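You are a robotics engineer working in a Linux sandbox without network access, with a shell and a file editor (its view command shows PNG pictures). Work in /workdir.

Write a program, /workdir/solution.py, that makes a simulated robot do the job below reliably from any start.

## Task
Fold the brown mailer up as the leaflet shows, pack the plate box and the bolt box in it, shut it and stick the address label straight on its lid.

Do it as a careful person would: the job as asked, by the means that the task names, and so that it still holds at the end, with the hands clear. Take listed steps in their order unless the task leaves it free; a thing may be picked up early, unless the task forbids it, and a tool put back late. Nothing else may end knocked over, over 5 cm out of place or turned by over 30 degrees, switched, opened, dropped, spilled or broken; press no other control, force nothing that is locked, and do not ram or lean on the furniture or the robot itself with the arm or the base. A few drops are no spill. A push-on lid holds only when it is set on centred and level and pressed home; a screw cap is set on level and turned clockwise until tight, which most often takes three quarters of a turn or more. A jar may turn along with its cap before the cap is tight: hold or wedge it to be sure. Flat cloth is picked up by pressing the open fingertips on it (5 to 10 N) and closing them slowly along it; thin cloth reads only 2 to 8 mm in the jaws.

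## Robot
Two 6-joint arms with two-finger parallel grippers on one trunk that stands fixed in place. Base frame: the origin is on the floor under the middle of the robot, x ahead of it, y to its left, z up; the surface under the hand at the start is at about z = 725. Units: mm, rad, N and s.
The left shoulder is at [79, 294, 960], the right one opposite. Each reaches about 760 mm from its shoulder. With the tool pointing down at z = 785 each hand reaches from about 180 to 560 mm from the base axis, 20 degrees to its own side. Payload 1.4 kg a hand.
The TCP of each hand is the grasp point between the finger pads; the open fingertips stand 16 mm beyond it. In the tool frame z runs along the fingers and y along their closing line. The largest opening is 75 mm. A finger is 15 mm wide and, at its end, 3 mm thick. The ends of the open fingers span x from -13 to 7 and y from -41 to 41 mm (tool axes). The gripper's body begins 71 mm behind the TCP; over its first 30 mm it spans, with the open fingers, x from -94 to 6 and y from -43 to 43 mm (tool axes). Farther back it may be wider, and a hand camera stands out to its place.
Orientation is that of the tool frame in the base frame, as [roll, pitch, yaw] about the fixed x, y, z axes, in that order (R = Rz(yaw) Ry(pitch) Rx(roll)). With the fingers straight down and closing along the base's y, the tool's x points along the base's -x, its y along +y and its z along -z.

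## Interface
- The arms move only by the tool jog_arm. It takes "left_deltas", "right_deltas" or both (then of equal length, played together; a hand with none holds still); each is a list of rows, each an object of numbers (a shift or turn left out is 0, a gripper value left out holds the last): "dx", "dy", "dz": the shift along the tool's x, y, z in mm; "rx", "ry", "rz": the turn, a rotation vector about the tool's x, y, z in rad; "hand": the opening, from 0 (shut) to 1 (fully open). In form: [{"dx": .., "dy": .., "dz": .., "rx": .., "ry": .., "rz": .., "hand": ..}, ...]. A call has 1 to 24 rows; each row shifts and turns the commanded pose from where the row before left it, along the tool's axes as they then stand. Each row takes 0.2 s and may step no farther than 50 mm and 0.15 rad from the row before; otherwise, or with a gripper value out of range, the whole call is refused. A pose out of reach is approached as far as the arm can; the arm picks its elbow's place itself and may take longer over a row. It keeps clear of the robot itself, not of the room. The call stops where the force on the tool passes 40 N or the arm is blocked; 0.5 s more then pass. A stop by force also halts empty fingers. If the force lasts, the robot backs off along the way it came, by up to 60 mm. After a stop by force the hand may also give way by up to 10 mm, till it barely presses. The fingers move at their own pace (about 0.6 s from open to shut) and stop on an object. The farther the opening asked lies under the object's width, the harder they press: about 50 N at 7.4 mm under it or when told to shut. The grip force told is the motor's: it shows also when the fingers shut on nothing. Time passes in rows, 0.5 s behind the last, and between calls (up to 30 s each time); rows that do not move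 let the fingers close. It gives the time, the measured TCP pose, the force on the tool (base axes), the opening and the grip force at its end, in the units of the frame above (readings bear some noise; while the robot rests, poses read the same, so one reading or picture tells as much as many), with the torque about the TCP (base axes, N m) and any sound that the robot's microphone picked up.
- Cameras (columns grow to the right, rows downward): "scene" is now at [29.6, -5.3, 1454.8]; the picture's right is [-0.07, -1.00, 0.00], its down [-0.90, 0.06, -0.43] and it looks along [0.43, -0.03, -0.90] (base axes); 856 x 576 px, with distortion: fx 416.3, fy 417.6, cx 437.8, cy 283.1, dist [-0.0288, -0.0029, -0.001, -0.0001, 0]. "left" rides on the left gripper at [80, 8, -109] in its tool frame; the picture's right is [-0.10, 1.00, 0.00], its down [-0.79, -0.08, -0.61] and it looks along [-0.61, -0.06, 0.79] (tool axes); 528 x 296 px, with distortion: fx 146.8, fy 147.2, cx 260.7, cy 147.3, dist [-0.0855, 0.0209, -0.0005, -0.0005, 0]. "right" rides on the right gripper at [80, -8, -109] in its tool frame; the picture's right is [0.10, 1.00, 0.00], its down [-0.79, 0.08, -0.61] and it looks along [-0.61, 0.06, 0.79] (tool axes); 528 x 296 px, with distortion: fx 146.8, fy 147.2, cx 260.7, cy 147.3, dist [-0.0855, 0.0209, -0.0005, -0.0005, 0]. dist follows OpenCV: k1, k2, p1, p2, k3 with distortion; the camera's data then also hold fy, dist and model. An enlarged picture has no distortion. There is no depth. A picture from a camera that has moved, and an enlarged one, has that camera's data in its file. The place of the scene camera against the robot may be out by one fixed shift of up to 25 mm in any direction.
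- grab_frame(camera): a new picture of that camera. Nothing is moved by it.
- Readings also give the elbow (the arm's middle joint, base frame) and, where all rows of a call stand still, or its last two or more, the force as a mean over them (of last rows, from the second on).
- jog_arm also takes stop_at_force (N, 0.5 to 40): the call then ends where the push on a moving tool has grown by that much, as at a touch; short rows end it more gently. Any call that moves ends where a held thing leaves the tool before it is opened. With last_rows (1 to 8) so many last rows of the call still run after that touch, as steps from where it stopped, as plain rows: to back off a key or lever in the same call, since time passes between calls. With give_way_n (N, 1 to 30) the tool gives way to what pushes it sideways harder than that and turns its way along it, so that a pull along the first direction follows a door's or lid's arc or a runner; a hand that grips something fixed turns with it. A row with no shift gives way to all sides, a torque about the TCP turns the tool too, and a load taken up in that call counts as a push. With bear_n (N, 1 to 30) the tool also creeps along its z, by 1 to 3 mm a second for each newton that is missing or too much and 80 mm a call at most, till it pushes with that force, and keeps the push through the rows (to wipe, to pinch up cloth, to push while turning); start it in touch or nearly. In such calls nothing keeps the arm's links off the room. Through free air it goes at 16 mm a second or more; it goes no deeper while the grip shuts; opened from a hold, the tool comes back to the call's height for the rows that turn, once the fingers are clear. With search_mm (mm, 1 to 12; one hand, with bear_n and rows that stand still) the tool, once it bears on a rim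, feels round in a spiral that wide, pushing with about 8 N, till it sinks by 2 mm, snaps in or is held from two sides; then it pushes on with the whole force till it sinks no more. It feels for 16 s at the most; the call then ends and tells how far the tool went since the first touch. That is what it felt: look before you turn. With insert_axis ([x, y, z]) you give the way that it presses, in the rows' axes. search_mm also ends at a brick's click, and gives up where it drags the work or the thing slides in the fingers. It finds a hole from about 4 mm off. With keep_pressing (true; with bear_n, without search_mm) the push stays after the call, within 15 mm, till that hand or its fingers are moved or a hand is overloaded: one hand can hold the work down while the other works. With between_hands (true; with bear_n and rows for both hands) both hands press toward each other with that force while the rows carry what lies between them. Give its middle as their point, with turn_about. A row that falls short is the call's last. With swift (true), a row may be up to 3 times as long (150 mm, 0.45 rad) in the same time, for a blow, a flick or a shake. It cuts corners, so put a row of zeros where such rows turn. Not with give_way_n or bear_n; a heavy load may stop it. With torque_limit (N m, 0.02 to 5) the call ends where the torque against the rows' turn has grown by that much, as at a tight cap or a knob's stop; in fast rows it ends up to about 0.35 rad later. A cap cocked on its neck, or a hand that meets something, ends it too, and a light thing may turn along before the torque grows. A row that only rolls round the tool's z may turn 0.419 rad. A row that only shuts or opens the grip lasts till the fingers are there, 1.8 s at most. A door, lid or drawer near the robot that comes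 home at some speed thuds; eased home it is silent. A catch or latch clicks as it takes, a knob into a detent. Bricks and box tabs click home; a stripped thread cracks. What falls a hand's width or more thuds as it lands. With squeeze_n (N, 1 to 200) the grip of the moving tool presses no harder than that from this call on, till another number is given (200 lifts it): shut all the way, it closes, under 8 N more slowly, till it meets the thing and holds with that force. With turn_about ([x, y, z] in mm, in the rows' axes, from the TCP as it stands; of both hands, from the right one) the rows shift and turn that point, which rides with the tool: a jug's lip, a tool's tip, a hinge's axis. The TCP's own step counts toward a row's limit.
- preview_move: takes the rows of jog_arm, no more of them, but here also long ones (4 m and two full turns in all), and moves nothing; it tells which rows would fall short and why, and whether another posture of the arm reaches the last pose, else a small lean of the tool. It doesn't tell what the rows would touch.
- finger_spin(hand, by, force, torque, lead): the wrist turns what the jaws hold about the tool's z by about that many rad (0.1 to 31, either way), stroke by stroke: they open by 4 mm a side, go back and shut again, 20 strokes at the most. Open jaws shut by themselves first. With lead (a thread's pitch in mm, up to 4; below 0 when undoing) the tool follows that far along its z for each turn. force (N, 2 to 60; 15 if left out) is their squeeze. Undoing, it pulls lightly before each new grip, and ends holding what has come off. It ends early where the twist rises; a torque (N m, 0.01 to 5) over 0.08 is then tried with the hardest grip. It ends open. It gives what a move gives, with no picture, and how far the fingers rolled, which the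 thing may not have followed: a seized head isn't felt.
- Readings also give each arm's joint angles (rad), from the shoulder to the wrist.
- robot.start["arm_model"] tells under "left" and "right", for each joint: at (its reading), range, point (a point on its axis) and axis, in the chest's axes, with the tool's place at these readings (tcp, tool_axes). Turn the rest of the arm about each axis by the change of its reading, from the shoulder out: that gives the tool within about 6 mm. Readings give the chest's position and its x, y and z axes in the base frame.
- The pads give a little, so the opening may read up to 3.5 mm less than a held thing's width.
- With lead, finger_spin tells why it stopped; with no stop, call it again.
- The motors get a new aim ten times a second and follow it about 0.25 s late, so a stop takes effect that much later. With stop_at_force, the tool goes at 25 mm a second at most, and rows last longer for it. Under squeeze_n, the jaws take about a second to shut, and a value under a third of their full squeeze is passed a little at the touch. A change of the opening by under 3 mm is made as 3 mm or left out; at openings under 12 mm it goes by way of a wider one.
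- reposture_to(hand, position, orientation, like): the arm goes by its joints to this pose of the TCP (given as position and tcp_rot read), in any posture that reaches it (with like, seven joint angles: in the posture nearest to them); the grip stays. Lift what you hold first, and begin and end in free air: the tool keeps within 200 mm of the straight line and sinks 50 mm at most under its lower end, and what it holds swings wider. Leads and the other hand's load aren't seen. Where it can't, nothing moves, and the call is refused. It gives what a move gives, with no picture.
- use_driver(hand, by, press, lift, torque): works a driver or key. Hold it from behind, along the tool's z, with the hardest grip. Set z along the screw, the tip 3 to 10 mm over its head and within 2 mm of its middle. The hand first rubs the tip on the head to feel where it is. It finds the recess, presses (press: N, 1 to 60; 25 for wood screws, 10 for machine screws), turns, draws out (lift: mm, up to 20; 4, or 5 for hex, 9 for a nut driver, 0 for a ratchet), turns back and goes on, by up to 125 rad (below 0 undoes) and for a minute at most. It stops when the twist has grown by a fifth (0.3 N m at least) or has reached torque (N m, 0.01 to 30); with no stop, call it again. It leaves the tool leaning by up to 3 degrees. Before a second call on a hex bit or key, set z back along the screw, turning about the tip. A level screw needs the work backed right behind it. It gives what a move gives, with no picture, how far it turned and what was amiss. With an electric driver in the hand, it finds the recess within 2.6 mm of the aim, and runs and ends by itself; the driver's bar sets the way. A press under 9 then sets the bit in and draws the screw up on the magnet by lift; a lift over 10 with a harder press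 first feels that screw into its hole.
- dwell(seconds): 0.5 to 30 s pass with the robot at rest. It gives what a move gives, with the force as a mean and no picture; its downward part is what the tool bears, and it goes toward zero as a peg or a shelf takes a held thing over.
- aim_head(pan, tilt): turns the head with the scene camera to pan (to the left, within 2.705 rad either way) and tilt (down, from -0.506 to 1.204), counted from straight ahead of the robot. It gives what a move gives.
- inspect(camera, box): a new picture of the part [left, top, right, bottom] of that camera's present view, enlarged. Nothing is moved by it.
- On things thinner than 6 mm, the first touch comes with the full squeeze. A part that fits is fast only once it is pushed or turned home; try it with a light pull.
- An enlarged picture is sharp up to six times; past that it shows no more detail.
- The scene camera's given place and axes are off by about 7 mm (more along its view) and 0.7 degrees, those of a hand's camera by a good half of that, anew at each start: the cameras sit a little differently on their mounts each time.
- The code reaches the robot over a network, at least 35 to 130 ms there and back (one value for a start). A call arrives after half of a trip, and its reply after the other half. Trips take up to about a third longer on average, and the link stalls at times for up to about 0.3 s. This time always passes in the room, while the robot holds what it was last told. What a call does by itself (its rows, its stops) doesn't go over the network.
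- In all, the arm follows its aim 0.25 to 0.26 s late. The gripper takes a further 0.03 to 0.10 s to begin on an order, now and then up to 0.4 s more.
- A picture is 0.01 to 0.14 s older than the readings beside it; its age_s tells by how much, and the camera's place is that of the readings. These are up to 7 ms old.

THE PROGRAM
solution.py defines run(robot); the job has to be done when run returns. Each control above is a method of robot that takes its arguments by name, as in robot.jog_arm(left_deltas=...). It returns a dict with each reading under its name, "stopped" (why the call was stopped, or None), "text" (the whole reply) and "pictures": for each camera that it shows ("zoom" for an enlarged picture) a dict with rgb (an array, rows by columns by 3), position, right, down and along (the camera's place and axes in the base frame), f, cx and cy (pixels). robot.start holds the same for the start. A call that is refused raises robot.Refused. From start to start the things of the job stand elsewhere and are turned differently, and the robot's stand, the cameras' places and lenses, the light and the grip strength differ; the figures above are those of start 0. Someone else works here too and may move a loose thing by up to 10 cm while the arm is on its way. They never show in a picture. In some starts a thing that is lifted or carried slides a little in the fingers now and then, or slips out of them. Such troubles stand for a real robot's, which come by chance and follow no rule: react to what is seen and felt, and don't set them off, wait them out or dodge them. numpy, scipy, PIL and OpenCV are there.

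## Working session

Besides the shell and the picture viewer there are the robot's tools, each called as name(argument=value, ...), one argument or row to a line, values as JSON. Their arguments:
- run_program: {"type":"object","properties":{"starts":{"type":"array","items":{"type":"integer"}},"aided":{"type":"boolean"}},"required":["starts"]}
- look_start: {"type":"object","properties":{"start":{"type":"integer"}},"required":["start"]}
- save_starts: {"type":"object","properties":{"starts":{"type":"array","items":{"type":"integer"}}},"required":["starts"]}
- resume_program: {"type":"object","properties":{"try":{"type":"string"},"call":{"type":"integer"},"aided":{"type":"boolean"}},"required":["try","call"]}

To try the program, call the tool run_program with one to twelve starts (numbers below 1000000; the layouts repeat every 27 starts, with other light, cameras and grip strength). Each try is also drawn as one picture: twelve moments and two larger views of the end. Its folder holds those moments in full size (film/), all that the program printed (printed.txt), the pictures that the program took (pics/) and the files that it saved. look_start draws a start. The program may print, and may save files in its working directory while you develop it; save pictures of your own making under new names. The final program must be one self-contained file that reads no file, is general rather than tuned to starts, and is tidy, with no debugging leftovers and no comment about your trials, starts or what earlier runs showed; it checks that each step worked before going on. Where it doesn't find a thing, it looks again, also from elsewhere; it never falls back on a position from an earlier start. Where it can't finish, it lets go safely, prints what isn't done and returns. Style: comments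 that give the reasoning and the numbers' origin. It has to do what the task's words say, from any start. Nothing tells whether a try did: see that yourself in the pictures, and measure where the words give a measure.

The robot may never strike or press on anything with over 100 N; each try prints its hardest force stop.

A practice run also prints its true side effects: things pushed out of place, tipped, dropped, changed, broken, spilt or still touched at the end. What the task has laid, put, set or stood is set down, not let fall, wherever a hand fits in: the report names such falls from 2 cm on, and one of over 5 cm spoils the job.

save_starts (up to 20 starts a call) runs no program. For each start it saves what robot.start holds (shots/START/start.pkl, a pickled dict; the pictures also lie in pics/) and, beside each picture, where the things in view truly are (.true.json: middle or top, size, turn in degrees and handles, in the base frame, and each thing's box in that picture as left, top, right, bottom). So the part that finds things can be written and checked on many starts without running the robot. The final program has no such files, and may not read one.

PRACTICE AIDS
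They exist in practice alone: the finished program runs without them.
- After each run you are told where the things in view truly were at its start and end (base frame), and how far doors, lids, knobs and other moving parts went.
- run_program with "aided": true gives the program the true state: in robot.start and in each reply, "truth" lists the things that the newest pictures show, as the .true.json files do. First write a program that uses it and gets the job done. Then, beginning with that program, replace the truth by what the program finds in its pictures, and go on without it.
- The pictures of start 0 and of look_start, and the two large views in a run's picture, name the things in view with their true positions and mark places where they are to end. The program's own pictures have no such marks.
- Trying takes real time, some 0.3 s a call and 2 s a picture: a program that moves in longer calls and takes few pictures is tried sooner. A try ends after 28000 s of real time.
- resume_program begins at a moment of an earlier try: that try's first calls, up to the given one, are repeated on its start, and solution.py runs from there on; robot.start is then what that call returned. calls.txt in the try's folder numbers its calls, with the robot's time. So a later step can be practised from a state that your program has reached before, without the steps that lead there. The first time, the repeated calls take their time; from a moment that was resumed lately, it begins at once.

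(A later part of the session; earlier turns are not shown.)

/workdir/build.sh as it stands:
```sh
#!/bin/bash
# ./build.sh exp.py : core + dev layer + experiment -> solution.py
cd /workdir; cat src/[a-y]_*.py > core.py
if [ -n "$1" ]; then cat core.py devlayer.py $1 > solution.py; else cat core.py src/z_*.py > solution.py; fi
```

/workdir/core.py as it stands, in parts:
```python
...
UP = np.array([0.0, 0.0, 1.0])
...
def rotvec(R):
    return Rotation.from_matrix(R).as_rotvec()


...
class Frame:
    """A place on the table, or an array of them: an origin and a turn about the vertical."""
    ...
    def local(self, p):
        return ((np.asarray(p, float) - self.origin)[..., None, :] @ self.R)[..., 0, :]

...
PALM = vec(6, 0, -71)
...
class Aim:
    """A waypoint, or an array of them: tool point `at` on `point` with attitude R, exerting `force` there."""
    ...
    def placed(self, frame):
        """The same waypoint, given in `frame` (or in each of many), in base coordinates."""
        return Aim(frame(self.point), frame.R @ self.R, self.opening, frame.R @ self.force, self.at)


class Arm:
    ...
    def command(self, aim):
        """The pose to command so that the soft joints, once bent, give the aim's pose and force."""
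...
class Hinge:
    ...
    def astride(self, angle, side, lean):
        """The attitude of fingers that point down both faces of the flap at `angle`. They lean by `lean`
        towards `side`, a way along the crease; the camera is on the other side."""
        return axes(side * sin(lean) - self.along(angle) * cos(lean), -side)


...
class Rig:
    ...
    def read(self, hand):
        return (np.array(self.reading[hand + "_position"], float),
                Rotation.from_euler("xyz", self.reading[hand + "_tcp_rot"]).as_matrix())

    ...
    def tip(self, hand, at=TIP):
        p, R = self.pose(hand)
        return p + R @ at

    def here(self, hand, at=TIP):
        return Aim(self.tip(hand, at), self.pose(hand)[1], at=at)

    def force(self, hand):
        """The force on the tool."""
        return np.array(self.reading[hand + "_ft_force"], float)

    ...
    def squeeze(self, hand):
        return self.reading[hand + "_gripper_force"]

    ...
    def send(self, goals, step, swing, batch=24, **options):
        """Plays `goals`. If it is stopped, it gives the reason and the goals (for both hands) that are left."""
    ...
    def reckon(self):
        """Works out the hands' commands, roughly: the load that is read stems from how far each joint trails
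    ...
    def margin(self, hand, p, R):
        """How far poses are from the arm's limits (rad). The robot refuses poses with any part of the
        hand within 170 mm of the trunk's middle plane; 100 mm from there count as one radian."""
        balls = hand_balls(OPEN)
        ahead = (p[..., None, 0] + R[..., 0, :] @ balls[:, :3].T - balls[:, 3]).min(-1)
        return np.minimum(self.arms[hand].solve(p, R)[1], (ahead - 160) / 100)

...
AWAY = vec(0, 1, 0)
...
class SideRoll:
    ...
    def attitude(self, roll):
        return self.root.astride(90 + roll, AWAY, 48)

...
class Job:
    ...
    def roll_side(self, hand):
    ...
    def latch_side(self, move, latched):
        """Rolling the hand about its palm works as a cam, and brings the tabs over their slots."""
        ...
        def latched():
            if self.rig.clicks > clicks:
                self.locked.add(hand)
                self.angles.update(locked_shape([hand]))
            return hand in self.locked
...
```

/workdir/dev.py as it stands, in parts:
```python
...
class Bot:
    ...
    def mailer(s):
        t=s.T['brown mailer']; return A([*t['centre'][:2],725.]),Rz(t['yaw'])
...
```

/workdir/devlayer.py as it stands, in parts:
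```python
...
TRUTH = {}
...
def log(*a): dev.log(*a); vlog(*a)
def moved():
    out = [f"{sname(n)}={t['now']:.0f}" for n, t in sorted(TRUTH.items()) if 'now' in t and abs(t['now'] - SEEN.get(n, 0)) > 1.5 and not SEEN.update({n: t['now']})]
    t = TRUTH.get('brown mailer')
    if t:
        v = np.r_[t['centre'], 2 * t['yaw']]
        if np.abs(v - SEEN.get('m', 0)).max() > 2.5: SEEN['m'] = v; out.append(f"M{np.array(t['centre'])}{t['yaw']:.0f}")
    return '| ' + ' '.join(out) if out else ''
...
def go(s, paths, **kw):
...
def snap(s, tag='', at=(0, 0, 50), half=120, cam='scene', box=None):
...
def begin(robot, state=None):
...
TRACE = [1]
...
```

```bash
cd /workdir; d=$(ls -d runs/132*); cat $d/log.txt | sed -E 's/ +/ /g; s/\. / /g; s/\[ /[/g' | cut -c1-170 | head -90
```

```text
right {'front': 79, 'back': np.float64(78.57012616648012), 'lid': np.float64(-0.6182535272020404), 'tuck': np.float64(-1.0799958791902216), 'left front ear': np.float64(9
 arranged [396.8 -41.1] -99 worth [23.2]
 travel left attempt 0 lack 0 need 20
 reset left
 holder right free 12 apart 33 at [88 0 3.] z [-2.1 0 -9.8] x [9.8 -0 -2.1]
 travel right attempt 0 lack 0 need -2
 reset right
 look share 0.85 moved [0.1 0.9] -0.3
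 true/seen back=78/78 front=79/79 Linner=14/16 Rinner=17/17 | err [-9.3 3.7] 0.7
 pos 21 rot 3.1 dq [-0.1 2.3 -0.1 0.7 0.5 -0.5] F [-5.1 4.2 7.9] T [0.3 -0 -0.1] w20/27 cam 53 
 pos 26 rot 4.3 dq [-0 2.3 0.2 1.6 0.3 -0.4] F [-4.7 2.1 6.7] T [0.2 0.1 -0.1] w19/28 cam 53 | Linner=114
 pos 33 rot 5.4 dq [-0.1 2.2 0.6 2.4 -0.1 -0.4] F [-3.8 2.8 8.3] T [0.3 0 -0.1] w17/28 cam 53 | back=80 Linner=116
 pos 39 rot 6.8 dq [-0 2.3 0.8 3.5 -0.2 -0.3] F [-2.1 1.8 7.3] T [0.2 0.1 -0.1] w16/25 cam 53 | Ltop=45
 pos 45 rot 8.2 dq [-0.1 2.3 1 4.8 -0.3 -0.2] F [0.1 -0.7 5.2] T [0.2 -0.1 -0.1] w14/10 cam 53 | Linner=120
 pos 45 rot 8.1 dq [-0 2.3 1 4.7 -0.4 -0.2] F [1.8 0.7 4.7] T [0.1 -0 -0 ] w14/8 cam 53 
 pos 49 rot 9.0 dq [0 2.5 1 5.3 -0.1 -0.5] F [0.1 0 6 ] T [0.1 -0 -0.1] w13/6 cam 53 
 pos 52 rot 9.6 dq [-0.1 2.6 1.3 5.3 -0.2 -0.9] F [-1.8 1.8 8.1] T [0.1 -0 -0.1] w13/6 cam 52 | back=81 Ltop=48
 pos 55 rot 10.3 dq [-0.1 2.7 1.4 5.8 -0.3 -1 ] F [-0.2 0 6.3] T [0.1 -0.1 -0.1] w13/6 cam 51 | Ltop=50
 pos 58 rot 10.9 dq [0.1 2.7 1.6 6.2 0 -0.9] F [-0.1 -0.2 5.5] T [0.1 -0.1 -0.1] w13/5 cam 50 | Ltop=51
 pos 58 rot 10.9 dq [-0.2 2.6 1.6 6.3 -0.5 -0.9] F [-0.5 0.8 7.8] T [0.2 0 -0.1] w12/6 cam 50 | Linner=122
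 pos 64 rot 12.2 dq [-0 2.9 1.7 7.2 -0.7 -0.7] F [1.2 -1.7 6.4] T [0.1 -0.1 -0.1] w12/6 cam 49 | Ltop=54
 pos 69 rot 13.0 dq [-0.1 3 2 7.7 -0.7 -0.7] F [2 -1.5 5.6] T [0.1 -0 -0.1] w12/5 cam 47 
 pos 71 rot 13.6 dq [-0.1 2.6 2.2 8.1 -0.9 -1.2] F [1.3 -1.2 5.6] T [0.1 -0.1 -0.1] w12/5 cam 42 | Ltop=57
 pos 76 rot 14.5 dq [-0 2.9 2.3 8.7 -0.9 -1.2] F [0.7 -0.8 8 ] T [0.1 -0.1 -0.2] w11/7 cam 41 | Ltop=59
 pos 80 rot 15.5 dq [-0.2 3 2.2 9.7 -0.8 -1.2] F [3.8 -1.7 6.2] T [0.1 -0 -0.2] w11/5 cam 38 | Linner=120
 pos 79 rot 15.3 dq [-0.1 3 2.3 9.4 -0.9 -1.2] F [3.3 -2.2 5.4] T [0.2 -0.1 -0.2] w11/5 cam 38 
 pos 82 rot 16.0 dq [-0 3.1 2.4 9.8 -0.7 -1.7] F [3.2 -1.3 6.1] T [0.1 -0 -0.2] w11/6 cam 34 
 pos 84 rot 16.4 dq [-0.1 3.2 2.4 10.1 -0.4 -1.6] F [2.7 -2.3 7.3] T [0.2 -0.1 -0.3] w11/7 cam 31 | front=82
 pos 90 rot 17.0 dq [-0 3.7 2.8 9.8 -0.3 -1.5] F [3 -1.9 9.3] T [0.3 0.3 -0.1] w11/6 cam 30 
 pos 96 rot 17.7 dq [0 4.3 3.1 9.7 -0.5 -1.4] F [2.4 -1.3 12.7] T [0.2 0.8 -0.1] w11/6 cam 29 | Ltop=61
 pos 102 rot 18.4 dq [0.2 4.9 3.3 9.6 -0.5 -1.2] F [2.3 -1.7 15.7] T [0.1 1 -0.2] w11/5 cam 29 
 pos 102 rot 18.4 dq [0.2 4.9 3.3 9.7 -0.5 -1.2] F [1.3 -1.6 16.4] T [0.1 0.9 -0.2] w11/5 cam 29 
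 pos 103 rot 18.2 dq [0.1 5.7 3.1 8.9 -0.4 -1.2] F [0.3 -0.7 19.5] T [0.1 1.1 -0.2] w11/5 cam 27 | Linner=118
 pos 109 rot 18.5 dq [0 6.4 3.5 8 -0.6 -1.1] F [-1.4 -0.2 23 ] T [0.1 1.6 -0.2] w11/7 cam 27 | Linner=116 Ltop=64
 pos 108 rot 18.3 dq [0.1 6.5 3.4 7.9 -0.7 -1.2] F [-1.3 -1.5 22.3] T [0 1.3 -0.2] w11/6 cam 27 
 pos 109 rot 18.6 dq [0 6.5 3.2 8.4 -0.9 -1.2] F [-1.9 2.8 25.4] T [0.7 1.6 -0.5] w10/24 cam 26 
 pos 110 rot 18.4 dq [-0.3 6.5 3.5 8.1 -1.7 -0.7] F [-2.6 1.5 26.1] T [0.4 1.7 -0.3] w10/22 cam 26 
 pos 110 rot 18.4 dq [-0.3 6.5 3.6 8 -1.8 -0.7] F [-2.5 1.4 26.4] T [0.4 1.7 -0.4] w10/22 cam 26 
 pos 111 rot 19.3 dq [0.2 6.9 2.9 8.7 -0.1 -1.6] F [-3.1 2.6 25.7] T [0.5 1.6 -0.4] w10/22 cam 27 
 pos 107 rot 19.3 dq [0.5 7 2.5 8.6 0.6 -2.4] F [-5.9 7.1 27.4] T [1.4 1 -0.7] w10/27 cam 26 | Linner=113 Ltop=67
 pos 108 rot 19.3 dq [0.4 7.1 2.6 8.5 0.4 -2.3] F [-5 6 26.] T [1.2 1 -0.6] w11/28 cam 26 
 pos 106 rot 19.2 dq [0.4 7 2.5 8.3 0.3 -2.6] F [-5.1 5.4 27.2] T [1.2 1.4 -0.6] w12/26 cam 26 | back=83 Linner=110 Ltop=70
 pos 104 rot 19.3 dq [0.5 7.2 2.2 8.5 0.5 -2.8] F [-4.7 5.3 25.7] T [1.1 1.3 -0.8] w13/28 cam 26 | Linner=109 Ltop=72
 pos 104 rot 19.3 dq [0.4 7.1 2.3 8.4 0.3 -2.9] F [-4 4.9 26.6] T [1.1 1.4 -0.7] w13/27 cam 26 
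 pos 102 rot 19.2 dq [0.5 7.3 2 8.4 0.5 -2.8] F [-4.6 3.7 26.1] T [1.2 1.3 -0.8] w15/28 cam 25 | Linner=106 Ltop=74
 pos 100 rot 18.7 dq [0.4 7.2 2 7.9 0.2 -2.7] F [-6 4.1 25.3] T [1.1 1.3 -0.8] w17/26 cam 25 | Linner=104 Ltop=77
 pos 100 rot 18.7 dq [0.3 7.2 2.1 7.8 0 -2.8] F [-5.4 4.4 26.5] T [1 1.4 -0.8] w17/27 cam 25 
 pos 98 rot 18.5 dq [0.2 7.2 2 7.6 -0.3 -2.8] F [-6.7 4.9 26.4] T [1.2 1.2 -0.8] w19/27 cam 24 | Linner=101 Ltop=79
808s heard: click, click
 pos 97 rot 17.8 dq [-0 7 2.2 7.1 -1 -2.3] F [-5.5 3.2 27.9] T [1.3 1.3 -0.8] w21/26 cam 23 | front=84 Linner=100 Ltop=81
 pos 97 rot 17.7 dq [-0 7 2.3 7 -1.1 -2.4] F [-4.9 4.6 26.4] T [1.3 1.3 -0.7] w21/26 cam 23 
 pos 87 rot 16.2 dq [0.1 6.1 2.1 6.4 -0.5 -2.5] F [-4.5 3.5 23.5] T [1.2 1.1 -0.8] w21/26 cam 24 
 pos 76 rot 14.7 dq [0.1 5.4 1.8 5.8 0.2 -2.6] F [-6.5 3.8 18 ] T [1.2 0.6 -0.9] w21/26 cam 24 
 pos 66 rot 13.1 dq [0.1 4.7 1.5 5.1 0.6 -2.9] F [-4.5 3.2 16.8] T [1.2 0.6 -0.8] w21/26 cam 25 
 pos 56 rot 11.6 dq [0.1 4.1 1.2 4.1 1.2 -3.2] F [-3.6 2.7 14.9] T [1.3 0.6 -0.8] w21/26 cam 25 
 pos 45 rot 10.3 dq [0.2 3.5 0.7 3.5 1.9 -3.4] F [-3.5 2.3 11.9] T [1.2 0.6 -0.9] w21/26 cam 26 
 pos 35 rot 8.9 dq [0.2 3 0.4 2.4 2.4 -3.7] F [-3.3 3.1 9.5] T [1.2 0.5 -0.9] w21/26 cam 26 
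 pos 25 rot 7.7 dq [0.2 2.4 0 1.4 2.8 -4.1] F [-4.4 6.4 7.6] T [1.5 -0.3 -0.9] w21/26 cam 26 
 pos 26 rot 5.6 dq [-0.2 1.7 0.4 2.5 1 -1.3] F [-0.6 -1.4 3 ] T [0 0.2 -0.1] w26/1 cam 25 | front=88
817s stopped in row 1 (left hand): the held thing left the tool; the commanded pose is now the measured one
 STOP at pos 26 rot 5.6 dq [-0.2 1.7 0.4 2.5 1 -1.3] stopped in row 1 (left hand): the held thing left the tool; 
 pos 13 rot 3.4 dq [0.1 0.7 0.3 1.3 1.1 -1.3] F [-0.7 0.7 3.3] T [0.3 0.1 -0.2] w24/9 cam 25 
 pos 20 rot 4.9 dq [0 1.3 0.3 2.2 1.2 -1.5] F [0.1 -0.5 3.2] T [0.4 0.1 -0.3] w24/9 cam 25 
 pos 27 rot 6.4 dq [-0.1 1.8 0.3 2.9 1.5 -1.8] F [-0.7 1.1 4.7] T [0.4 0.1 -0.3] w24/9 cam 25 
 pos 29 rot 7.0 dq [-0.1 1.8 0.3 3.1 1.9 -2.1] F [-0.9 2.7 5.7] T [0.8 0.2 -0.5] w22/21 cam 25 | M[413 -48 726.]-102
 pos 26 rot 5.7 dq [-0 1.7 0.6 2 1.4 -1.6] F [-0.5 -1 2.7] T [0 0.1 -0 ] w26/0 cam 26 | back=85 Ltop=79
 pos 26 rot 5.6 dq [-0.1 1.7 0.7 2 1.2 -1.6] F [0.5 -0.6 3.4] T [0 0.1 -0.1] w26/0 cam 26 | Linner=101
836s stopped in row 1 (left hand): the held thing left the tool; the commanded pose is now the measured one
 STOP at pos 27 rot 4.3 dq [-0.6 1.1 1.6 1.2 -0.6 -0.6] stopped in row 1 (left hand): the held thing left the tool; 
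 pos 7 rot 1.5 dq [-0.1 0 0.7 0.1 -1.4 0.4] F [0.1 -0.3 -0.1] T [-0 0 -0.] w22/1 cam 26 | Ltop=77 M[417 -53 726.]-101
 pos 13 rot 2.0 dq [-0.3 0.3 0.9 0.6 -1.3 0.3] F [0.5 -0.2 4.6] T [0.1 0.3 0.1] w22/1 cam 26 
 pos 19 rot 3.4 dq [-0.3 0.6 0.8 2.1 -1 0.4] F [-0.7 -1.5 6.1] T [0.1 0.4 0.1] w22/1 cam 25 
 pos 26 rot 4.4 dq [-0.6 0.9 1.1 2.4 -1.2 0.2] F [-0.5 -2.3 4.7] T [-0.1 0.4 0 ] w22/0 cam 25 
 pos 33 rot 5.9 dq [-0.8 1.1 1.2 3.5 -1.4 0.1] F [-1.7 -1.2 7.3] T [-0.2 0.3 -0 ] w22/0 cam 24 
 pos 41 rot 6.9 dq [-0.9 1.4 1.6 3.8 -1.4 -0.2] F [-1.6 -2.2 8.7] T [-0.1 0.5 0.1] w22/0 cam 24 
 pos 41 rot 6.9 dq [-0.9 1.4 1.6 3.8 -1.3 -0.1] F [-0.1 -1.6 8.3] T [-0.2 0.5 0 ] w22/0 cam 24 
 pos 47 rot 8.2 dq [-0.9 1.6 1.8 4.7 -1.4 -0.1] F [-1.3 -2 9 ] T [-0.2 0.6 0 ] w22/0 cam 24 
 pos 54 rot 9.7 dq [-1 2 1.7 5.8 -1.4 -0.2] F [1.2 -3 9.6] T [-0.2 0.6 0 ] w22/0 cam 24 
 pos 61 rot 11.1 dq [-0.9 2.4 1.8 6.6 -1.2 -0.5] F [0.7 -2.8 10.7] T [-0.3 0.6 0 ] w22/0 cam 24 
 pos 68 rot 12.3 dq [-0.9 2.7 2 7.4 -1.2 -0.5] F [-0.1 -2.9 11.4] T [-0.2 0.6 0 ] w22/0 cam 23 
 pos 74 rot 13.1 dq [-0.9 3.1 2.3 7.5 -1.3 -0.6] F [0.5 -3.3 11.3] T [-0.3 0.6 0 ] w22/0 cam 24 
 pos 81 rot 14.3 dq [-0.9 3.6 2.5 8 -1.3 -0.7] F [-0.6 -3.5 12.4] T [-0.3 0.7 0 ] w22/0 cam 24 
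 pos 87 rot 15.4 dq [-1 3.9 2.7 8.4 -1.4 -0.8] F [0.4 -2.9 14 ] T [-0.2 0.8 0 ] w22/0 cam 24 
 pos 87 rot 15.4 dq [-1 3.9 2.7 8.4 -1.4 -0.8] F [0 -1.9 13.3] T [-0.2 0.8 0 ] w22/0 cam 24 
 pos 94 rot 16.6 dq [-0.9 4.3 2.7 9.3 -1.2 -0.7] F [1.5 -4.8 13.8] T [-0.4 0.8 0 ] w22/0 cam 23 
 pos 100 rot 17.6 dq [-0.8 4.6 3.1 9.6 -1.2 -0.7] F [0 -2.3 13.6] T [-0.3 0.9 0 ] w22/0 cam 23 
 pos 105 rot 18.7 dq [-0.9 4.9 3 10.6 -1.4 -0.6] F [0 -4.8 17.5] T [-0.3 1.1 0 ] w22/0 cam 22 
 pos 112 rot 19.9 dq [-0.9 5.3 3.3 11 -1.4 -0.7] F [1.3 -4.6 17.2] T [-0.3 1.1 0 ] w22/0 cam 22 
 pos 120 rot 20.9 dq [-0.8 5.8 3.7 11.1 -1.4 -0.7] F [0.3 -3 17.1] T [-0.4 1 -0 ] w22/0 cam 22 
865s stopped in row 1 (left hand): the arm was blocked (hand on something outside); the commanded pose is now the measured one
```

```bash
cd /workdir; d=$(ls -d runs/132*); cat $d/log.txt | sed -E 's/ +/ /g; s/\. / /g; s/\[ /[/g' | cut -c1-170 | tail -n +90 | head -70; grep -h "blocked (" runs/*/log.txt | sed -E 's/.*blocked (\([^)]*\)).*/\1/' | sort | uniq -c
```

```text
865s stopped in row 1 (left hand): the arm was blocked (hand on something outside); the commanded pose is now the measured one
 STOP at pos 127 rot 22.1 dq [-0.8 6.2 4 11.6 -1.6 -0.6] stopped in row 1 (left hand): the arm was blocked (hand on s
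 pos 21 rot 3.6 dq [-0.2 0.6 0.8 2.2 -0.5 0 ] F [-0.2 0.5 4.4] T [-0 0.2 -0 ] w22/0 cam 25 | back=86
 pos 30 rot 5.3 dq [-0.1 0.8 1.3 3.2 -0.6 -0.1] F [0.9 -1.3 4.9] T [-0.1 0.4 0 ] w22/0 cam 25 
 pos 39 rot 6.9 dq [-0 1.1 1.6 4.2 -0.3 -0.1] F [1.8 -1.2 5.4] T [-0.2 0.4 0 ] w22/0 cam 25 
 pos 48 rot 8.7 dq [-0.2 1.4 1.9 5.3 -0.5 -0.2] F [2.4 -2.6 5.5] T [-0.1 0.4 0 ] w22/0 cam 24 
 pos 58 rot 10.4 dq [-0.3 1.8 2.1 6.4 -0.5 -0.2] F [2.5 -2.8 6.1] T [-0.1 0.5 -0 ] w22/0 cam 24 
 pos 66 rot 11.7 dq [-0.2 2.2 2.5 6.9 -0.4 -0.3] F [1.8 -2 8 ] T [-0.2 0.5 0 ] w22/0 cam 24 
 pos 75 rot 13.4 dq [-0.3 2.6 2.8 7.8 -0.6 -0.4] F [2 -2.1 10.6] T [-0.2 0.7 0 ] w22/0 cam 24 
 pos 84 rot 15.0 dq [-0.4 3.1 2.9 8.8 -0.6 -0.5] F [0.8 -3 11 ] T [-0.2 0.7 0 ] w22/0 cam 24 
 pos 93 rot 16.5 dq [-0.4 3.7 3.2 9.4 -0.7 -0.7] F [1.9 -2.9 12.8] T [-0.2 0.8 0 ] w22/0 cam 23 
 pos 102 rot 18.2 dq [-0.5 4.2 3.2 10.5 -0.8 -0.8] F [2.3 -2.8 15.2] T [-0.2 0.8 0 ] w22/0 cam 23 
 pos 110 rot 19.8 dq [-0.6 4.8 3.3 11.3 -0.9 -0.9] F [1.7 -2.7 16.6] T [-0.2 1 0 ] w22/0 cam 22 
 pos 119 rot 21.0 dq [-0.7 5.5 3.7 11.5 -0.9 -0.8] F [-0.2 -3 18.2] T [-0.3 1 0 ] w22/0 cam 22 
 pos 126 rot 22.0 dq [-0.7 6.3 3.8 11.7 -0.7 -0.8] F [-1.7 -3 20.5] T [-0.3 1.1 -0 ] w22/0 cam 22 | Linner=98 Ltop=81
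 pos 126 rot 22.0 dq [-0.7 6.2 3.8 11.7 -0.7 -0.8] F [-0.3 -2.6 20.3] T [-0.3 1.1 0 ] w22/0 cam 22 | Ltop=82
 pos 126 rot 22.0 dq [-0.7 6.2 3.8 11.7 -0.7 -0.8] F [0.5 -3.6 20.4] T [-0.3 1.1 0 ] w22/0 cam 22 
 travel right attempt 22 lack 1 need 20
 reset right
 pos 117 rot 20.2 dq [-0.2 5.9 3.5 10.7 -0.9 -0.1] F [-1.4 1.8 21.9] T [0.6 1 -0.2] w9/29 cam 22 
899s stopped in row 1 (left hand): the arm was blocked; the commanded pose is now the measured one
 STOP at pos 110 rot 18.8 dq [-0.2 5.5 3.4 9.9 -0.7 -0.1] stopped in row 1 (left hand): the arm was blocked; the comma
 pos 14 rot 2.6 dq [-0.1 0.5 0.5 1.3 0 -0.5] F [0.5 0.6 1.4] T [0.1 0.2 -0.1] w9/28 cam 25 | M[420 -55 727.]-101
 pos 22 rot 4.2 dq [-0.1 0.8 0.7 2.4 0.1 -0.5] F [0.4 0.4 5.5] T [0 0.4 -0.1] w9/28 cam 24 
 pos 31 rot 5.6 dq [-0 1.2 1.1 3 0.1 -0.5] F [1.3 -0.8 6.7] T [-0 0.5 -0 ] w9/28 cam 24 
 pos 40 rot 7.1 dq [-0 1.6 1.3 3.9 0.1 -0.6] F [0.7 -0.9 9.5] T [0 0.7 -0.1] w9/27 cam 24 
 pos 48 rot 8.6 dq [-0.1 2.1 1.6 4.7 0.1 -0.5] F [0.1 0 10.4] T [0 0.8 -0 ] w9/28 cam 23 
 pos 57 rot 10.0 dq [0.2 2.6 1.8 5.4 0.3 -0.5] F [0.7 0.3 9.5] T [-0 0.7 -0.1] w9/28 cam 24 
 pos 65 rot 11.4 dq [0 3.1 2 6.1 0.2 -0.6] F [-0.7 1.4 15.7] T [0 1.2 -0 ] w9/28 cam 23 
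 pos 74 rot 12.5 dq [-0.1 3.6 2.5 6.1 0.3 -0.5] F [1.1 1.6 13.7] T [0.2 0.9 -0.1] w9/27 cam 23 
 pos 82 rot 13.9 dq [-0.1 4.2 2.7 6.7 0.2 -0.6] F [-0.4 0.2 16.6] T [0.1 1.3 -0.1] w9/28 cam 23 
 pos 82 rot 13.9 dq [-0.1 4.2 2.7 6.7 0.2 -0.6] F [0.4 0.6 17.2] T [0.1 1.3 -0.1] w9/28 cam 23 
 pos 82 rot 13.9 dq [-0.1 4.2 2.7 6.7 0.2 -0.6] F [0.2 -0.2 16.9] T [0.1 1.2 -0.1] w9/28 cam 23 
 pos 79 rot 14.2 dq [0.2 4.2 2.2 7.2 1.5 -1.3] F [-0.1 2 16.5] T [0.7 1.1 -0.2] w9/28 cam 23 
 pos 76 rot 14.7 dq [0.3 4.1 1.8 7.4 2 -2.4] F [-1.7 3.6 16.2] T [0.9 0.8 -0.5] w9/30 cam 24 
 pos 77 rot 14.8 dq [0.3 4.1 1.7 7.7 1.9 -2.4] F [-2.4 2.9 16.8] T [0.8 0.6 -0.5] w9/30 cam 23 
SNAP 0 921s end: Lbe=90 Lfe=90 Linner=88 Louter=90 Ltop=92 Lwing=11 back=88 front=88 | [420.0, -55.0, 726.0] yaw -101 tilt 0
END real 260s cpu 5s sim 921s calls 195
      1   STOP at pos 127 rot 22.1 dq [-0.8  6.2  4.  11.6 -1.6 -0.6] stopped in row 1 (left hand): the arm was blocked (hand on s
     21 (hand on something outside)
```

```bash
cd /workdir; cat > exp.py <<'EOF'
def prepared(robot):
    job = begin(robot, '/workdir/runs/128_start46/left_side_roll.pkl'); rig = job.rig; TRACE[0] = 0
    old = pickle.load(open('/workdir/runs/128_start46/front_wall_has_sunk.pkl', 'rb'))
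    job.angles = {**old['angles'], 'front': 79}; job.mailer = Frame(*old['mailer']); job.holding = old['holding']
    rig.aims = {k: Aim(*a) for k, a in old['aims'].items()}; rig.commanded = old['cmd']; rig.reckon(); rig.aims['left'] = rig.here('left')
    return job
@guarded
def run(robot):
    job = prepared(robot); rig = job.rig
    np.set_printoptions(precision=1)
    h = 'left'
    move = job.roll_side(h)
    clicks = rig.clicks
    job.release = lambda: None
    try: job.latch_side(move, lambda: rig.clicks > clicks)
    except Blocked as e: log('blocked', e)
    job.snap('end', half=90)
    def lag():
        p, R = rig.read(h); c = rig.commanded[h]
        return f"pos {np.linalg.norm(c[0] - p):.0f} rot {np.degrees(np.linalg.norm(rotvec(c[1] @ R.T))):.1f} F {rig.force(h)} T {rig.read(h)[1].T @ rig.reading[h + '_wrist_torque']} w{rig.opening(h):.0f}/{rig.squeeze(h):.0f}"
    palm = rig.tip(h, PALM)
    for lean, opening, options in [(48, 22, {}), (48, 22, dict(give_way_n=30)), (30, 22, {}), (30, 4, {})]:
        R = job.mailer.R @ move.root.astride(90, AWAY, lean)
        log('---', lean, opening, options)
        aim = Aim(palm, R, opening, None, PALM)
        rig.send([{h: (*rig.arms[h].command(aim.moved(0, force=-3 * UP)), opening)}], 10, 0.05, squeeze_n=200)
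        stops = 0
        for f in (10, 14, 18, 22, 26, 30, 34):
            c = rig.arms[h].command(aim.moved(0, force=-f * UP)); n = 0
            for k in range(5):
                reason, _ = rig.send([{h: (*c, None)}] * 2, 10, 0.05, **options)
                if reason:
                    stops += 1; rig.send([{'right': (*rig.arms['right'].command(rig.aims['right']), None)}], 10, 0.05); break
                last = lag()
            log('  ', f, k, last)
            if stops >= 2: break
EOF
./build.sh exp.py
```

```text
(no output)
```

resume_program(
  try="128_start46",
  call=340,
  aided=true,
)

```text
start 46: the program ran to its end; ended at 1045 s after 270 calls; force stops 0; side effects: kit box is still touched; kit box left side is still touched; kit box left inner is still touched; kit box flap is still touched; picture: runs/133_start46/film.png
truly, at the start (base frame, mm): brown mailer middle [404.0, -72.0, 726.0], turned -84.0 degrees; plate box middle [614.0, 245.0, 735.0], turned 79.0 degrees; brown mailer inside top [408.0, -72.0, 728.0], turned -84.0 degrees; bolt box middle [399.0, 259.0, 734.0], turned 28.0 degrees; address label middle [604.0, -408.0, 800.0], turned -93.0 degrees; brown mailer right front ear middle [327.0, -213.0, 726.0], turned to -0.0 degrees (shut 90.0, open 0.0); brown mailer left front ear middle [299.0, 50.0, 726.0], turned to -0.0 degrees (shut 90.0, open 0.0); brown mailer left wall top middle [386.0, 102.0, 726.0], turned to 0.0 degrees (shut 90.0, open 0.0); brown mailer left inner wall middle [383.0, 136.0, 726.0], turned to 0.0 degrees (shut 90.0, open 0.0); brown mailer right outer wall middle [419.0, -211.0, 726.0], turned to 0.0 degrees (shut 90.0, open 0.0); brown mailer left outer wall middle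 [390.0, 67.0, 726.0], turned to 0.0 degrees (shut 90.0, open 0.0); brown mailer front wall middle [312.0, -82.0, 726.0], turned to 0.0 degrees (shut 90.0, open 0.0); brown mailer right wall top middle [422.0, -246.0, 726.0], turned to 0.0 degrees (shut 90.0, open 0.0); brown mailer right inner wall middle [426.0, -280.0, 726.0], turned to 0.0 degrees (shut 90.0, open 0.0); brown mailer right back ear middle [509.0, -194.0, 726.0], turned to 0.0 degrees (shut 90.0, open 0.0); brown mailer left back ear middle [482.0, 69.0, 726.0], turned to 0.0 degrees (shut 90.0, open 0.0)
truly, at the end (base frame, mm): brown mailer middle [409.0, -52.0, 726.0], turned -100.0 degrees; plate box middle [614.0, 245.0, 735.0], turned 79.0 degrees; brown mailer inside top [413.0, -52.0, 728.0], turned -100.0 degrees; bolt box middle [399.0, 259.0, 734.0], turned 28.0 degrees; brown mailer left outer wall middle [428.0, 55.0, 758.0], turned to 90.3 degrees (shut 90.0, open 0.0); brown mailer left inner wall middle [427.0, 49.0, 761.0], turned to 111.2 degrees (shut 90.0, open 0.0); brown mailer left back ear middle [464.0, 45.0, 760.0], turned to 89.8 degrees (shut 90.0, open 0.0); brown mailer left front ear middle [390.0, 58.0, 760.0], turned to 89.8 degrees (shut 90.0, open 0.0); brown mailer left wall top middle [427.0, 51.0, 791.0], turned to 68.9 degrees (shut 90.0, open 0.0); brown mailer right outer wall middle [384.0, -190.0, 727.0], turned to 0.0 degrees (shut 90.0, open 0.0); brown mailer right front ear middle [321.0, -170.0, 756.0], turned to -1.3 degrees (shut 90.0, open 0.0); brown mailer right back ear middle [450.0, -194.0, 756.0], turned to -1.1 degrees (shut 90.0, open 0.0); brown mailer right wall top middle [378.0, -224.0, 727.0], turned to 0.4 degrees (shut 90.0, open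 0.0); brown mailer front wall middle [345.0, -40.0, 758.0], turned to 83.1 degrees (shut 90.0, open 0.0); brown mailer back wall middle [473.0, -63.0, 758.0], turned to 83.1 degrees (shut 90.0, open 0.0); brown mailer right inner wall middle [372.0, -256.0, 736.0], turned to 16.6 degrees (shut 90.0, open 0.0)
truly, parts that move: brown mailer right front ear turns from 90 (shut) to 0 (open) degrees: -0 at the start, -1.4 to -0 on the way, -1.3 at the end; brown mailer left front ear turns from 90 (shut) to 0 (open) degrees: -0 at the start, -0 to 106.4 on the way, 89.8 at the end; brown mailer left wall top turns from 90 (shut) to 0 (open) degrees: 0 at the start, -1 to 77.8 on the way, 68.9 at the end; brown mailer left inner wall turns from 90 (shut) to 0 (open) degrees: 0 at the start, 0 to 122 on the way, 111.2 at the end; brown mailer right outer wall turns from 90 (shut) to 0 (open) degrees: 0 at the start, 0 to 0.1 on the way, 0 at the end; brown mailer left outer wall turns from 90 (shut) to 0 (open) degrees: 0 at the start, 0 to 93 on the way, 90.3 at the end; brown mailer front wall turns from 90 (shut) to 0 (open) degrees: 0 at the start, 0 to 83.3 on the way, 83.1 at the end; brown mailer right wall top turns from 90 (shut) to 0 (open) degrees: 0 at the start, 0 to 0.5 on the way, 0.4 at the end
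```

```bash
cd /workdir; d=$(ls -d runs/133*); cat $d/log.txt | sed -E 's/ +/ /g; s/\. / /g; s/\[ /[/g; s/; the commanded.*//' | cut -c1-170 | tail -n +8
```

```text
 true/seen back=78/78 front=79/79 Linner=14/16 Rinner=17/17 | err [-9.4 3.7] 0.7
785s stopped in row 3 (left hand): the arm was blocked
804s stopped in row 3 (left hand): the arm was blocked
819s stopped in row 11 (left hand): the arm was blocked
836s stopped in row 3 (left hand): the arm was blocked
blocked stopped in row 3 (left hand): the arm was blocked
SNAP 0 849s end: Lbe=90 Lfe=90 Linner=117 Louter=90 Ltop=63 Lwing=11 back=83 front=83 | [410.0, -49.0, 727.0] yaw -101 tilt 0
--- 48 22 {}
 10 4 pos 55 rot 9.7 F [1.5 -2 9.1] T [-0.1 0.5 0 ] w22/0
 14 4 pos 75 rot 13.1 F [1.2 -1.1 10.9] T [-0.1 0.6 0 ] w22/0
 18 4 pos 94 rot 16.6 F [0.6 -2.5 13.9] T [-0.2 0.7 0 ] w22/0
 22 4 pos 112 rot 20.0 F [1.1 -3.2 15.5] T [-0.4 0.8 0 ] w22/0
 26 4 pos 132 rot 23.5 F [2.2 -3.9 19.1] T [-0.5 1 0 ] w22/0
879s stopped in row 4 (left hand): the arm was blocked (hand on something outside)
 30 0 pos 132 rot 23.5 F [2.2 -3.9 19.1] T [-0.5 1 0 ] w22/0
896s stopped in row 19 (left hand): the arm was blocked (hand on something outside)
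 34 0 pos 132 rot 23.5 F [2.2 -3.9 19.1] T [-0.5 1 0 ] w22/0
--- 48 22 {'give_way_n': 30}
 10 4 pos 51 rot 8.6 F [0.1 0.1 8.4] T [-0 0.4 -0 ] w22/0
 14 4 pos 72 rot 12.2 F [-0.2 -1 11.6] T [-0 0.6 0 ] w22/0
 18 4 pos 91 rot 15.6 F [0.1 -2.5 14 ] T [-0.2 0.8 0.1] w22/0
 22 4 pos 109 rot 19.0 F [0.8 -3.4 17.6] T [-0.2 0.9 0 ] w22/0
 26 4 pos 128 rot 22.4 F [1.4 -4.2 20.8] T [-0.4 1.1 0 ] w22/0
938s stopped in row 4 (left hand): the arm was blocked (hand on something outside)
 30 0 pos 128 rot 22.4 F [1.4 -4.2 20.8] T [-0.4 1.1 0 ] w22/0
955s stopped in row 19 (left hand): the arm was blocked (hand on something outside)
 34 0 pos 128 rot 22.4 F [1.4 -4.2 20.8] T [-0.4 1.1 0 ] w22/0
--- 30 22 {}
 10 4 pos 48 rot 7.6 F [-0.6 0.3 10.6] T [0.1 0.1 0 ] w22/0
 14 4 pos 64 rot 10.1 F [-1.9 0.4 13 ] T [0.1 0 -0.1] w22/0
 18 4 pos 79 rot 12.8 F [-2.8 0.9 16.4] T [0.2 0 -0.1] w22/0
 22 4 pos 94 rot 15.4 F [-2.9 0.3 20.9] T [0.2 0 -0.1] w22/0
 26 4 pos 110 rot 17.7 F [-3.3 0.9 23.2] T [0.2 0 -0.1] w22/0
 30 4 pos 122 rot 20.1 F [-2.9 0 25.9] T [0.3 0.1 -0.1] w22/0
 34 4 pos 134 rot 22.2 F [-3.6 -0.1 28.5] T [0.3 0 -0.1] w22/0
--- 30 4 {}
 10 4 pos 47 rot 7.6 F [-3 1 9.] T [0.1 -0.4 0 ] w9/45
 14 4 pos 63 rot 10.1 F [-1.1 0.4 13.6] T [0.2 0.1 0 ] w9/45
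 18 4 pos 79 rot 12.6 F [-1 0 16.9] T [0.2 0 0.1] w9/45
 22 4 pos 94 rot 14.8 F [-3 1.4 20.5] T [0.2 -0 0.1] w9/46
 26 4 pos 108 rot 17.2 F [-2.4 0.4 23.8] T [0.2 0.1 0.1] w9/45
 30 4 pos 121 rot 19.4 F [-2.2 0.7 26.5] T [0.2 0.1 0.1] w9/45
 34 4 pos 133 rot 21.6 F [-2.7 -0.3 28.8] T [0.2 0.2 0.1] w9/46
END real 436s cpu 6s sim 1045s calls 270
```

```bash
cd /workdir; cat > tmp/lat.py <<'EOF'
def prepared(robot):
    job = begin(robot, '/workdir/runs/128_start46/left_side_roll.pkl'); rig = job.rig; TRACE[0] = 0
    old = pickle.load(open('/workdir/runs/128_start46/front_wall_has_sunk.pkl', 'rb'))
    job.angles = {**old['angles'], 'front': 79}; job.mailer = Frame(*old['mailer']); job.holding = old['holding']
    rig.aims = {k: Aim(*a) for k, a in old['aims'].items()}; rig.commanded = old['cmd']; rig.reckon(); rig.aims['left'] = rig.here('left')
    return job
def T(h, n): return TRUTH[f'brown mailer {h} {n}']['now']
def trial(job, move, cycles, rolls):
    self, rig, hand = job, job.rig, move.hand
    clicks = rig.clicks; latched = lambda: rig.clicks > clicks
    x, y = self.mailer.local(rig.tip(hand, PALM))[0], move.palm[1]
    out = []
    def press(roll, force, squeeze, opening=0):
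        palm = np.clip(self.mailer.local(rig.tip(hand, PALM)), (x, y - 9, 0), (x, y + 5, np.inf))
        aim = Aim(palm, move.attitude(roll), opening, -force * UP, PALM).placed(self.mailer)
        if rig.margin(hand, *rig.arms[hand].command(aim)) > 0.02 or roll < 10:
            rig.go({hand: [aim] * 2}, step=8, swing=0.04, squeeze_n=squeeze)
        Tq = rig.read(hand)[1].T @ rig.reading[hand + '_wrist_torque']
        out.append(f"[r{roll} F{rig.force(hand)[2]:.0f} w{rig.opening(hand):.0f}/{rig.squeeze(hand):.0f} T{Tq[0]:.1f},{Tq[1]:.1f} t{T(hand, 'wall top'):.0f}/{T(hand, 'inner wall'):.0f}/{T(hand, 'outer wall'):.0f}]")
        return palm[2] - self.mailer.local(rig.tip(hand, PALM))[2]
    press(0, 8, 35, 13)
    for force, squeeze in cycles:
        if latched(): break
        try:
            for part in (0.6, 1, 1, 1, 1):
                if latched() or press(7, part * force, 9) < 2.5 and part == 1: break
            for roll in rolls:
                if not latched(): press(roll, force, squeeze)
        finally:
            log('CYCLE', force, squeeze, *out, 'CLICK' * latched()); out.clear()
    return press, out
EOF
cat tmp/lat.py > exp.py; cat >> exp.py <<'EOF'
@guarded
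def run(robot):
    job = prepared(robot); rig = job.rig
    move = job.roll_side('left')
    press, out = trial(job, move, [(14, 24), (14, 32), (14, 200), (17, 200)], (0, 7, 14, 20, 26, 31, 36))
    job.snap('end', half=90)
EOF
./build.sh exp.py
```

```text
(no output)
```

resume_program(
  try="128_start46",
  call=340,
  aided=true,
)

```text
start 46: the program ran to its end; ended at 929 s after 153 calls; force stops 1, the hardest at 40 N; side effects: kit box is still touched; kit box left side is still touched; kit box left inner is still touched; picture: runs/134_start46/film.png
truly, at the start (base frame, mm): brown mailer middle [404.0, -72.0, 726.0], turned -84.0 degrees; plate box middle [614.0, 245.0, 735.0], turned 79.0 degrees; brown mailer inside top [408.0, -72.0, 728.0], turned -84.0 degrees; bolt box middle [399.0, 259.0, 734.0], turned 28.0 degrees; address label middle [604.0, -408.0, 800.0], turned -93.0 degrees; brown mailer right front ear middle [327.0, -213.0, 726.0], turned to -0.0 degrees (shut 90.0, open 0.0); brown mailer left front ear middle [299.0, 50.0, 726.0], turned to -0.0 degrees (shut 90.0, open 0.0); brown mailer left wall top middle [386.0, 102.0, 726.0], turned to 0.0 degrees (shut 90.0, open 0.0); brown mailer left inner wall middle [383.0, 136.0, 726.0], turned to 0.0 degrees (shut 90.0, open 0.0); brown mailer right outer wall middle [419.0, -211.0, 726.0], turned to 0.0 degrees (shut 90.0, open 0.0); brown mailer left outer wall middle [390.0, 67.0, 726.0], turned to 0.0 degrees (shut 90.0, open 0.0); brown mailer front wall middle [312.0, -82.0, 726.0], turned to 0.0 degrees (shut 90.0, open 0.0); brown mailer right wall top middle [422.0, -246.0, 726.0], turned to 0.0 degrees (shut 90.0, open 0.0); brown mailer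 right inner wall middle [426.0, -280.0, 726.0], turned to 0.0 degrees (shut 90.0, open 0.0); brown mailer right back ear middle [509.0, -194.0, 726.0], turned to 0.0 degrees (shut 90.0, open 0.0); brown mailer left back ear middle [482.0, 69.0, 726.0], turned to 0.0 degrees (shut 90.0, open 0.0)
truly, at the end (base frame, mm): brown mailer middle [419.0, -79.0, 726.0], turned -102.0 degrees; plate box middle [614.0, 245.0, 735.0], turned 79.0 degrees; brown mailer inside top [422.0, -80.0, 728.0], turned -102.0 degrees; bolt box middle [399.0, 259.0, 734.0], turned 28.0 degrees; brown mailer left outer wall middle [442.0, 27.0, 758.0], turned to 90.5 degrees (shut 90.0, open 0.0); brown mailer left inner wall middle [440.0, 20.0, 760.0], turned to 100.5 degrees (shut 90.0, open 0.0); brown mailer left back ear middle [478.0, 15.0, 760.0], turned to 90.0 degrees (shut 90.0, open 0.0); brown mailer left wall top middle [441.0, 23.0, 790.0], turned to 79.9 degrees (shut 90.0, open 0.0); brown mailer left front ear middle [404.0, 32.0, 760.0], turned to 90.0 degrees (shut 90.0, open 0.0); brown mailer front wall middle [355.0, -65.0, 758.0], turned to 83.6 degrees (shut 90.0, open 0.0); brown mailer right outer wall middle [388.0, -216.0, 727.0], turned to 0.7 degrees (shut 90.0, open 0.0); brown mailer right front ear middle [326.0, -194.0, 756.0], turned to -1.3 degrees (shut 90.0, open 0.0); brown mailer back wall middle [482.0, -93.0, 758.0], turned to 83.6 degrees (shut 90.0, open 0.0); brown mailer left lid wing middle [515.0, 23.0, 850.0], turned to 11.2 degrees (shut 90.0, open 0.0); brown mailer right back ear middle [454.0, -222.0, 756.0], turned to -1.1 degrees (shut 90.0, open 0.0); brown mailer right wall top middle [381.0, -250.0, 727.0], turned to 0.3 degrees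 (shut 90.0, open 0.0)
truly, parts that move: brown mailer right front ear turns from 90 (shut) to 0 (open) degrees: -0 at the start, -1.4 to -0 on the way, -1.3 at the end; brown mailer left front ear turns from 90 (shut) to 0 (open) degrees: -0 at the start, -0 to 106.4 on the way, 90 at the end; brown mailer left wall top turns from 90 (shut) to 0 (open) degrees: 0 at the start, -0.9 to 79.9 on the way, 79.9 at the end; brown mailer left inner wall turns from 90 (shut) to 0 (open) degrees: 0 at the start, 0 to 122.9 on the way, 100.5 at the end; brown mailer right outer wall turns from 90 (shut) to 0 (open) degrees: 0 at the start, 0 to 2.3 on the way, 0.7 at the end; brown mailer left outer wall turns from 90 (shut) to 0 (open) degrees: 0 at the start, 0 to 93 on the way, 90.5 at the end; brown mailer front wall turns from 90 (shut) to 0 (open) degrees: 0 at the start, 0 to 83.6 on the way, 83.6 at the end; brown mailer right wall top turns from 90 (shut) to 0 (open) degrees: 0 at the start, 0 to 0.5 on the way, 0.3 at the end
```

```bash
cd /workdir; d=$(ls -d runs/134*); cat $d/log.txt | sed -E 's/ +/ /g; s/\. / /g; s/\[ /[/g; s/; the commanded.*//' | cut -c1-700 | tail -n +9
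```

```text
CYCLE 14 24 [r0 F8 w18/27 T0.4,0.0 t42/114/90] [r7 F5 w19/12 T0.1,-0.1 t46/114/90] [r7 F9 w18/8 T0.1,-0.0 t48/115/90] [r0 F11 w10/23 T0.3,0.1 t52/123/90] [r7 F10 w10/21 T0.4,-0.1 t57/122/90] [r14 F12 w12/27 T0.6,-0.0 t59/120/90] [r20 F13 w14/27 T0.8,-0.2 t60/120/90] [r26 F12 w17/28 T0.8,-0.1 t60/120/90] [r31 F13 w19/26 T0.8,-0.1 t60/119/90] [r36 F14 w22/28 T1.0,-0.2 t60/119/90] 
796s stopped in row 4 (left hand): the arm was blocked
811s stopped in row 8 (left hand): the arm was blocked
CYCLE 14 32 [r7 F4 w12/7 T0.2,-0.0 t60/119/90] [r7 F10 w12/5 T0.3,0.2 t61/119/90] [r7 F11 w12/6 T0.3,0.4 t61/119/90] [r0 F13 w9/30 T-0.3,1.2 t60/120/90] [r7 F13 w10/34 T1.1,-0.0 t62/118/90] [r14 F15 w12/31 T1.7,0.3 t65/115/90] [r20 F17 w16/34 T1.8,0.1 t67/113/90] [r26 F17 w21/31 T1.9,-0.1 t68/112/90] [r31 F17 w25/31 T1.7,0.4 t69/111/90] [r36 F18 w29/33 T1.9,0.5 t70/110/90] 
843s stopped in row 4 (right hand): the force on the tool passed its limit at 40 N (the readings are from after the stop)
863s stopped in row 4 (left hand): the arm was blocked
882s stopped in row 3 (left hand): the arm was blocked
CYCLE 14 200 [r7 F13 w14/6 T0.2,0.6 t67/113/90] [r7 F16 w13/6 T0.1,0.3 t67/113/90] [r0 F17 w9/51 T0.2,0.6 t65/115/90] [r7 F15 w9/51 T1.6,-0.2 t67/113/90] [r14 F11 w9/51 T1.3,0.7 t65/114/90] [r20 F15 w12/51 T2.7,0.7 t70/110/90] [r26 F12 w13/51 T1.9,1.3 t70/110/90] [r31 F13 w16/51 T2.5,0.4 t74/107/90] [r36 F12 w15/51 T2.1,1.0 t72/108/90] 
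905s stopped in row 4 (left hand): the arm was blocked
929s heard: click, click
CYCLE 17 200 [r7 F7 w10/9 T-0.1,0.0 t70/110/90] [r7 F10 w9/9 T-0.3,0.3 t70/110/90] [r0 F9 w9/51 T-1.0,0.4 t69/111/90] [r7 F10 w9/51 T-0.0,0.4 t70/110/90] [r14 F15 w9/51 T0.8,0.2 t72/108/90] [r20 F18 w10/51 T1.6,0.4 t74/107/90] [r26 F19 w13/51 T2.1,0.3 t78/102/90] [r31 F20 w16/51 T2.3,0.4 t80/100/90] CLICK
SNAP 0 929s end: Lbe=90 Lfe=90 Linner=100 Louter=90 Ltop=80 Lwing=11 back=84 front=84 | [419.0, -79.0, 726.0] yaw -102 tilt 0
END real 300s cpu 5s sim 929s calls 153
```

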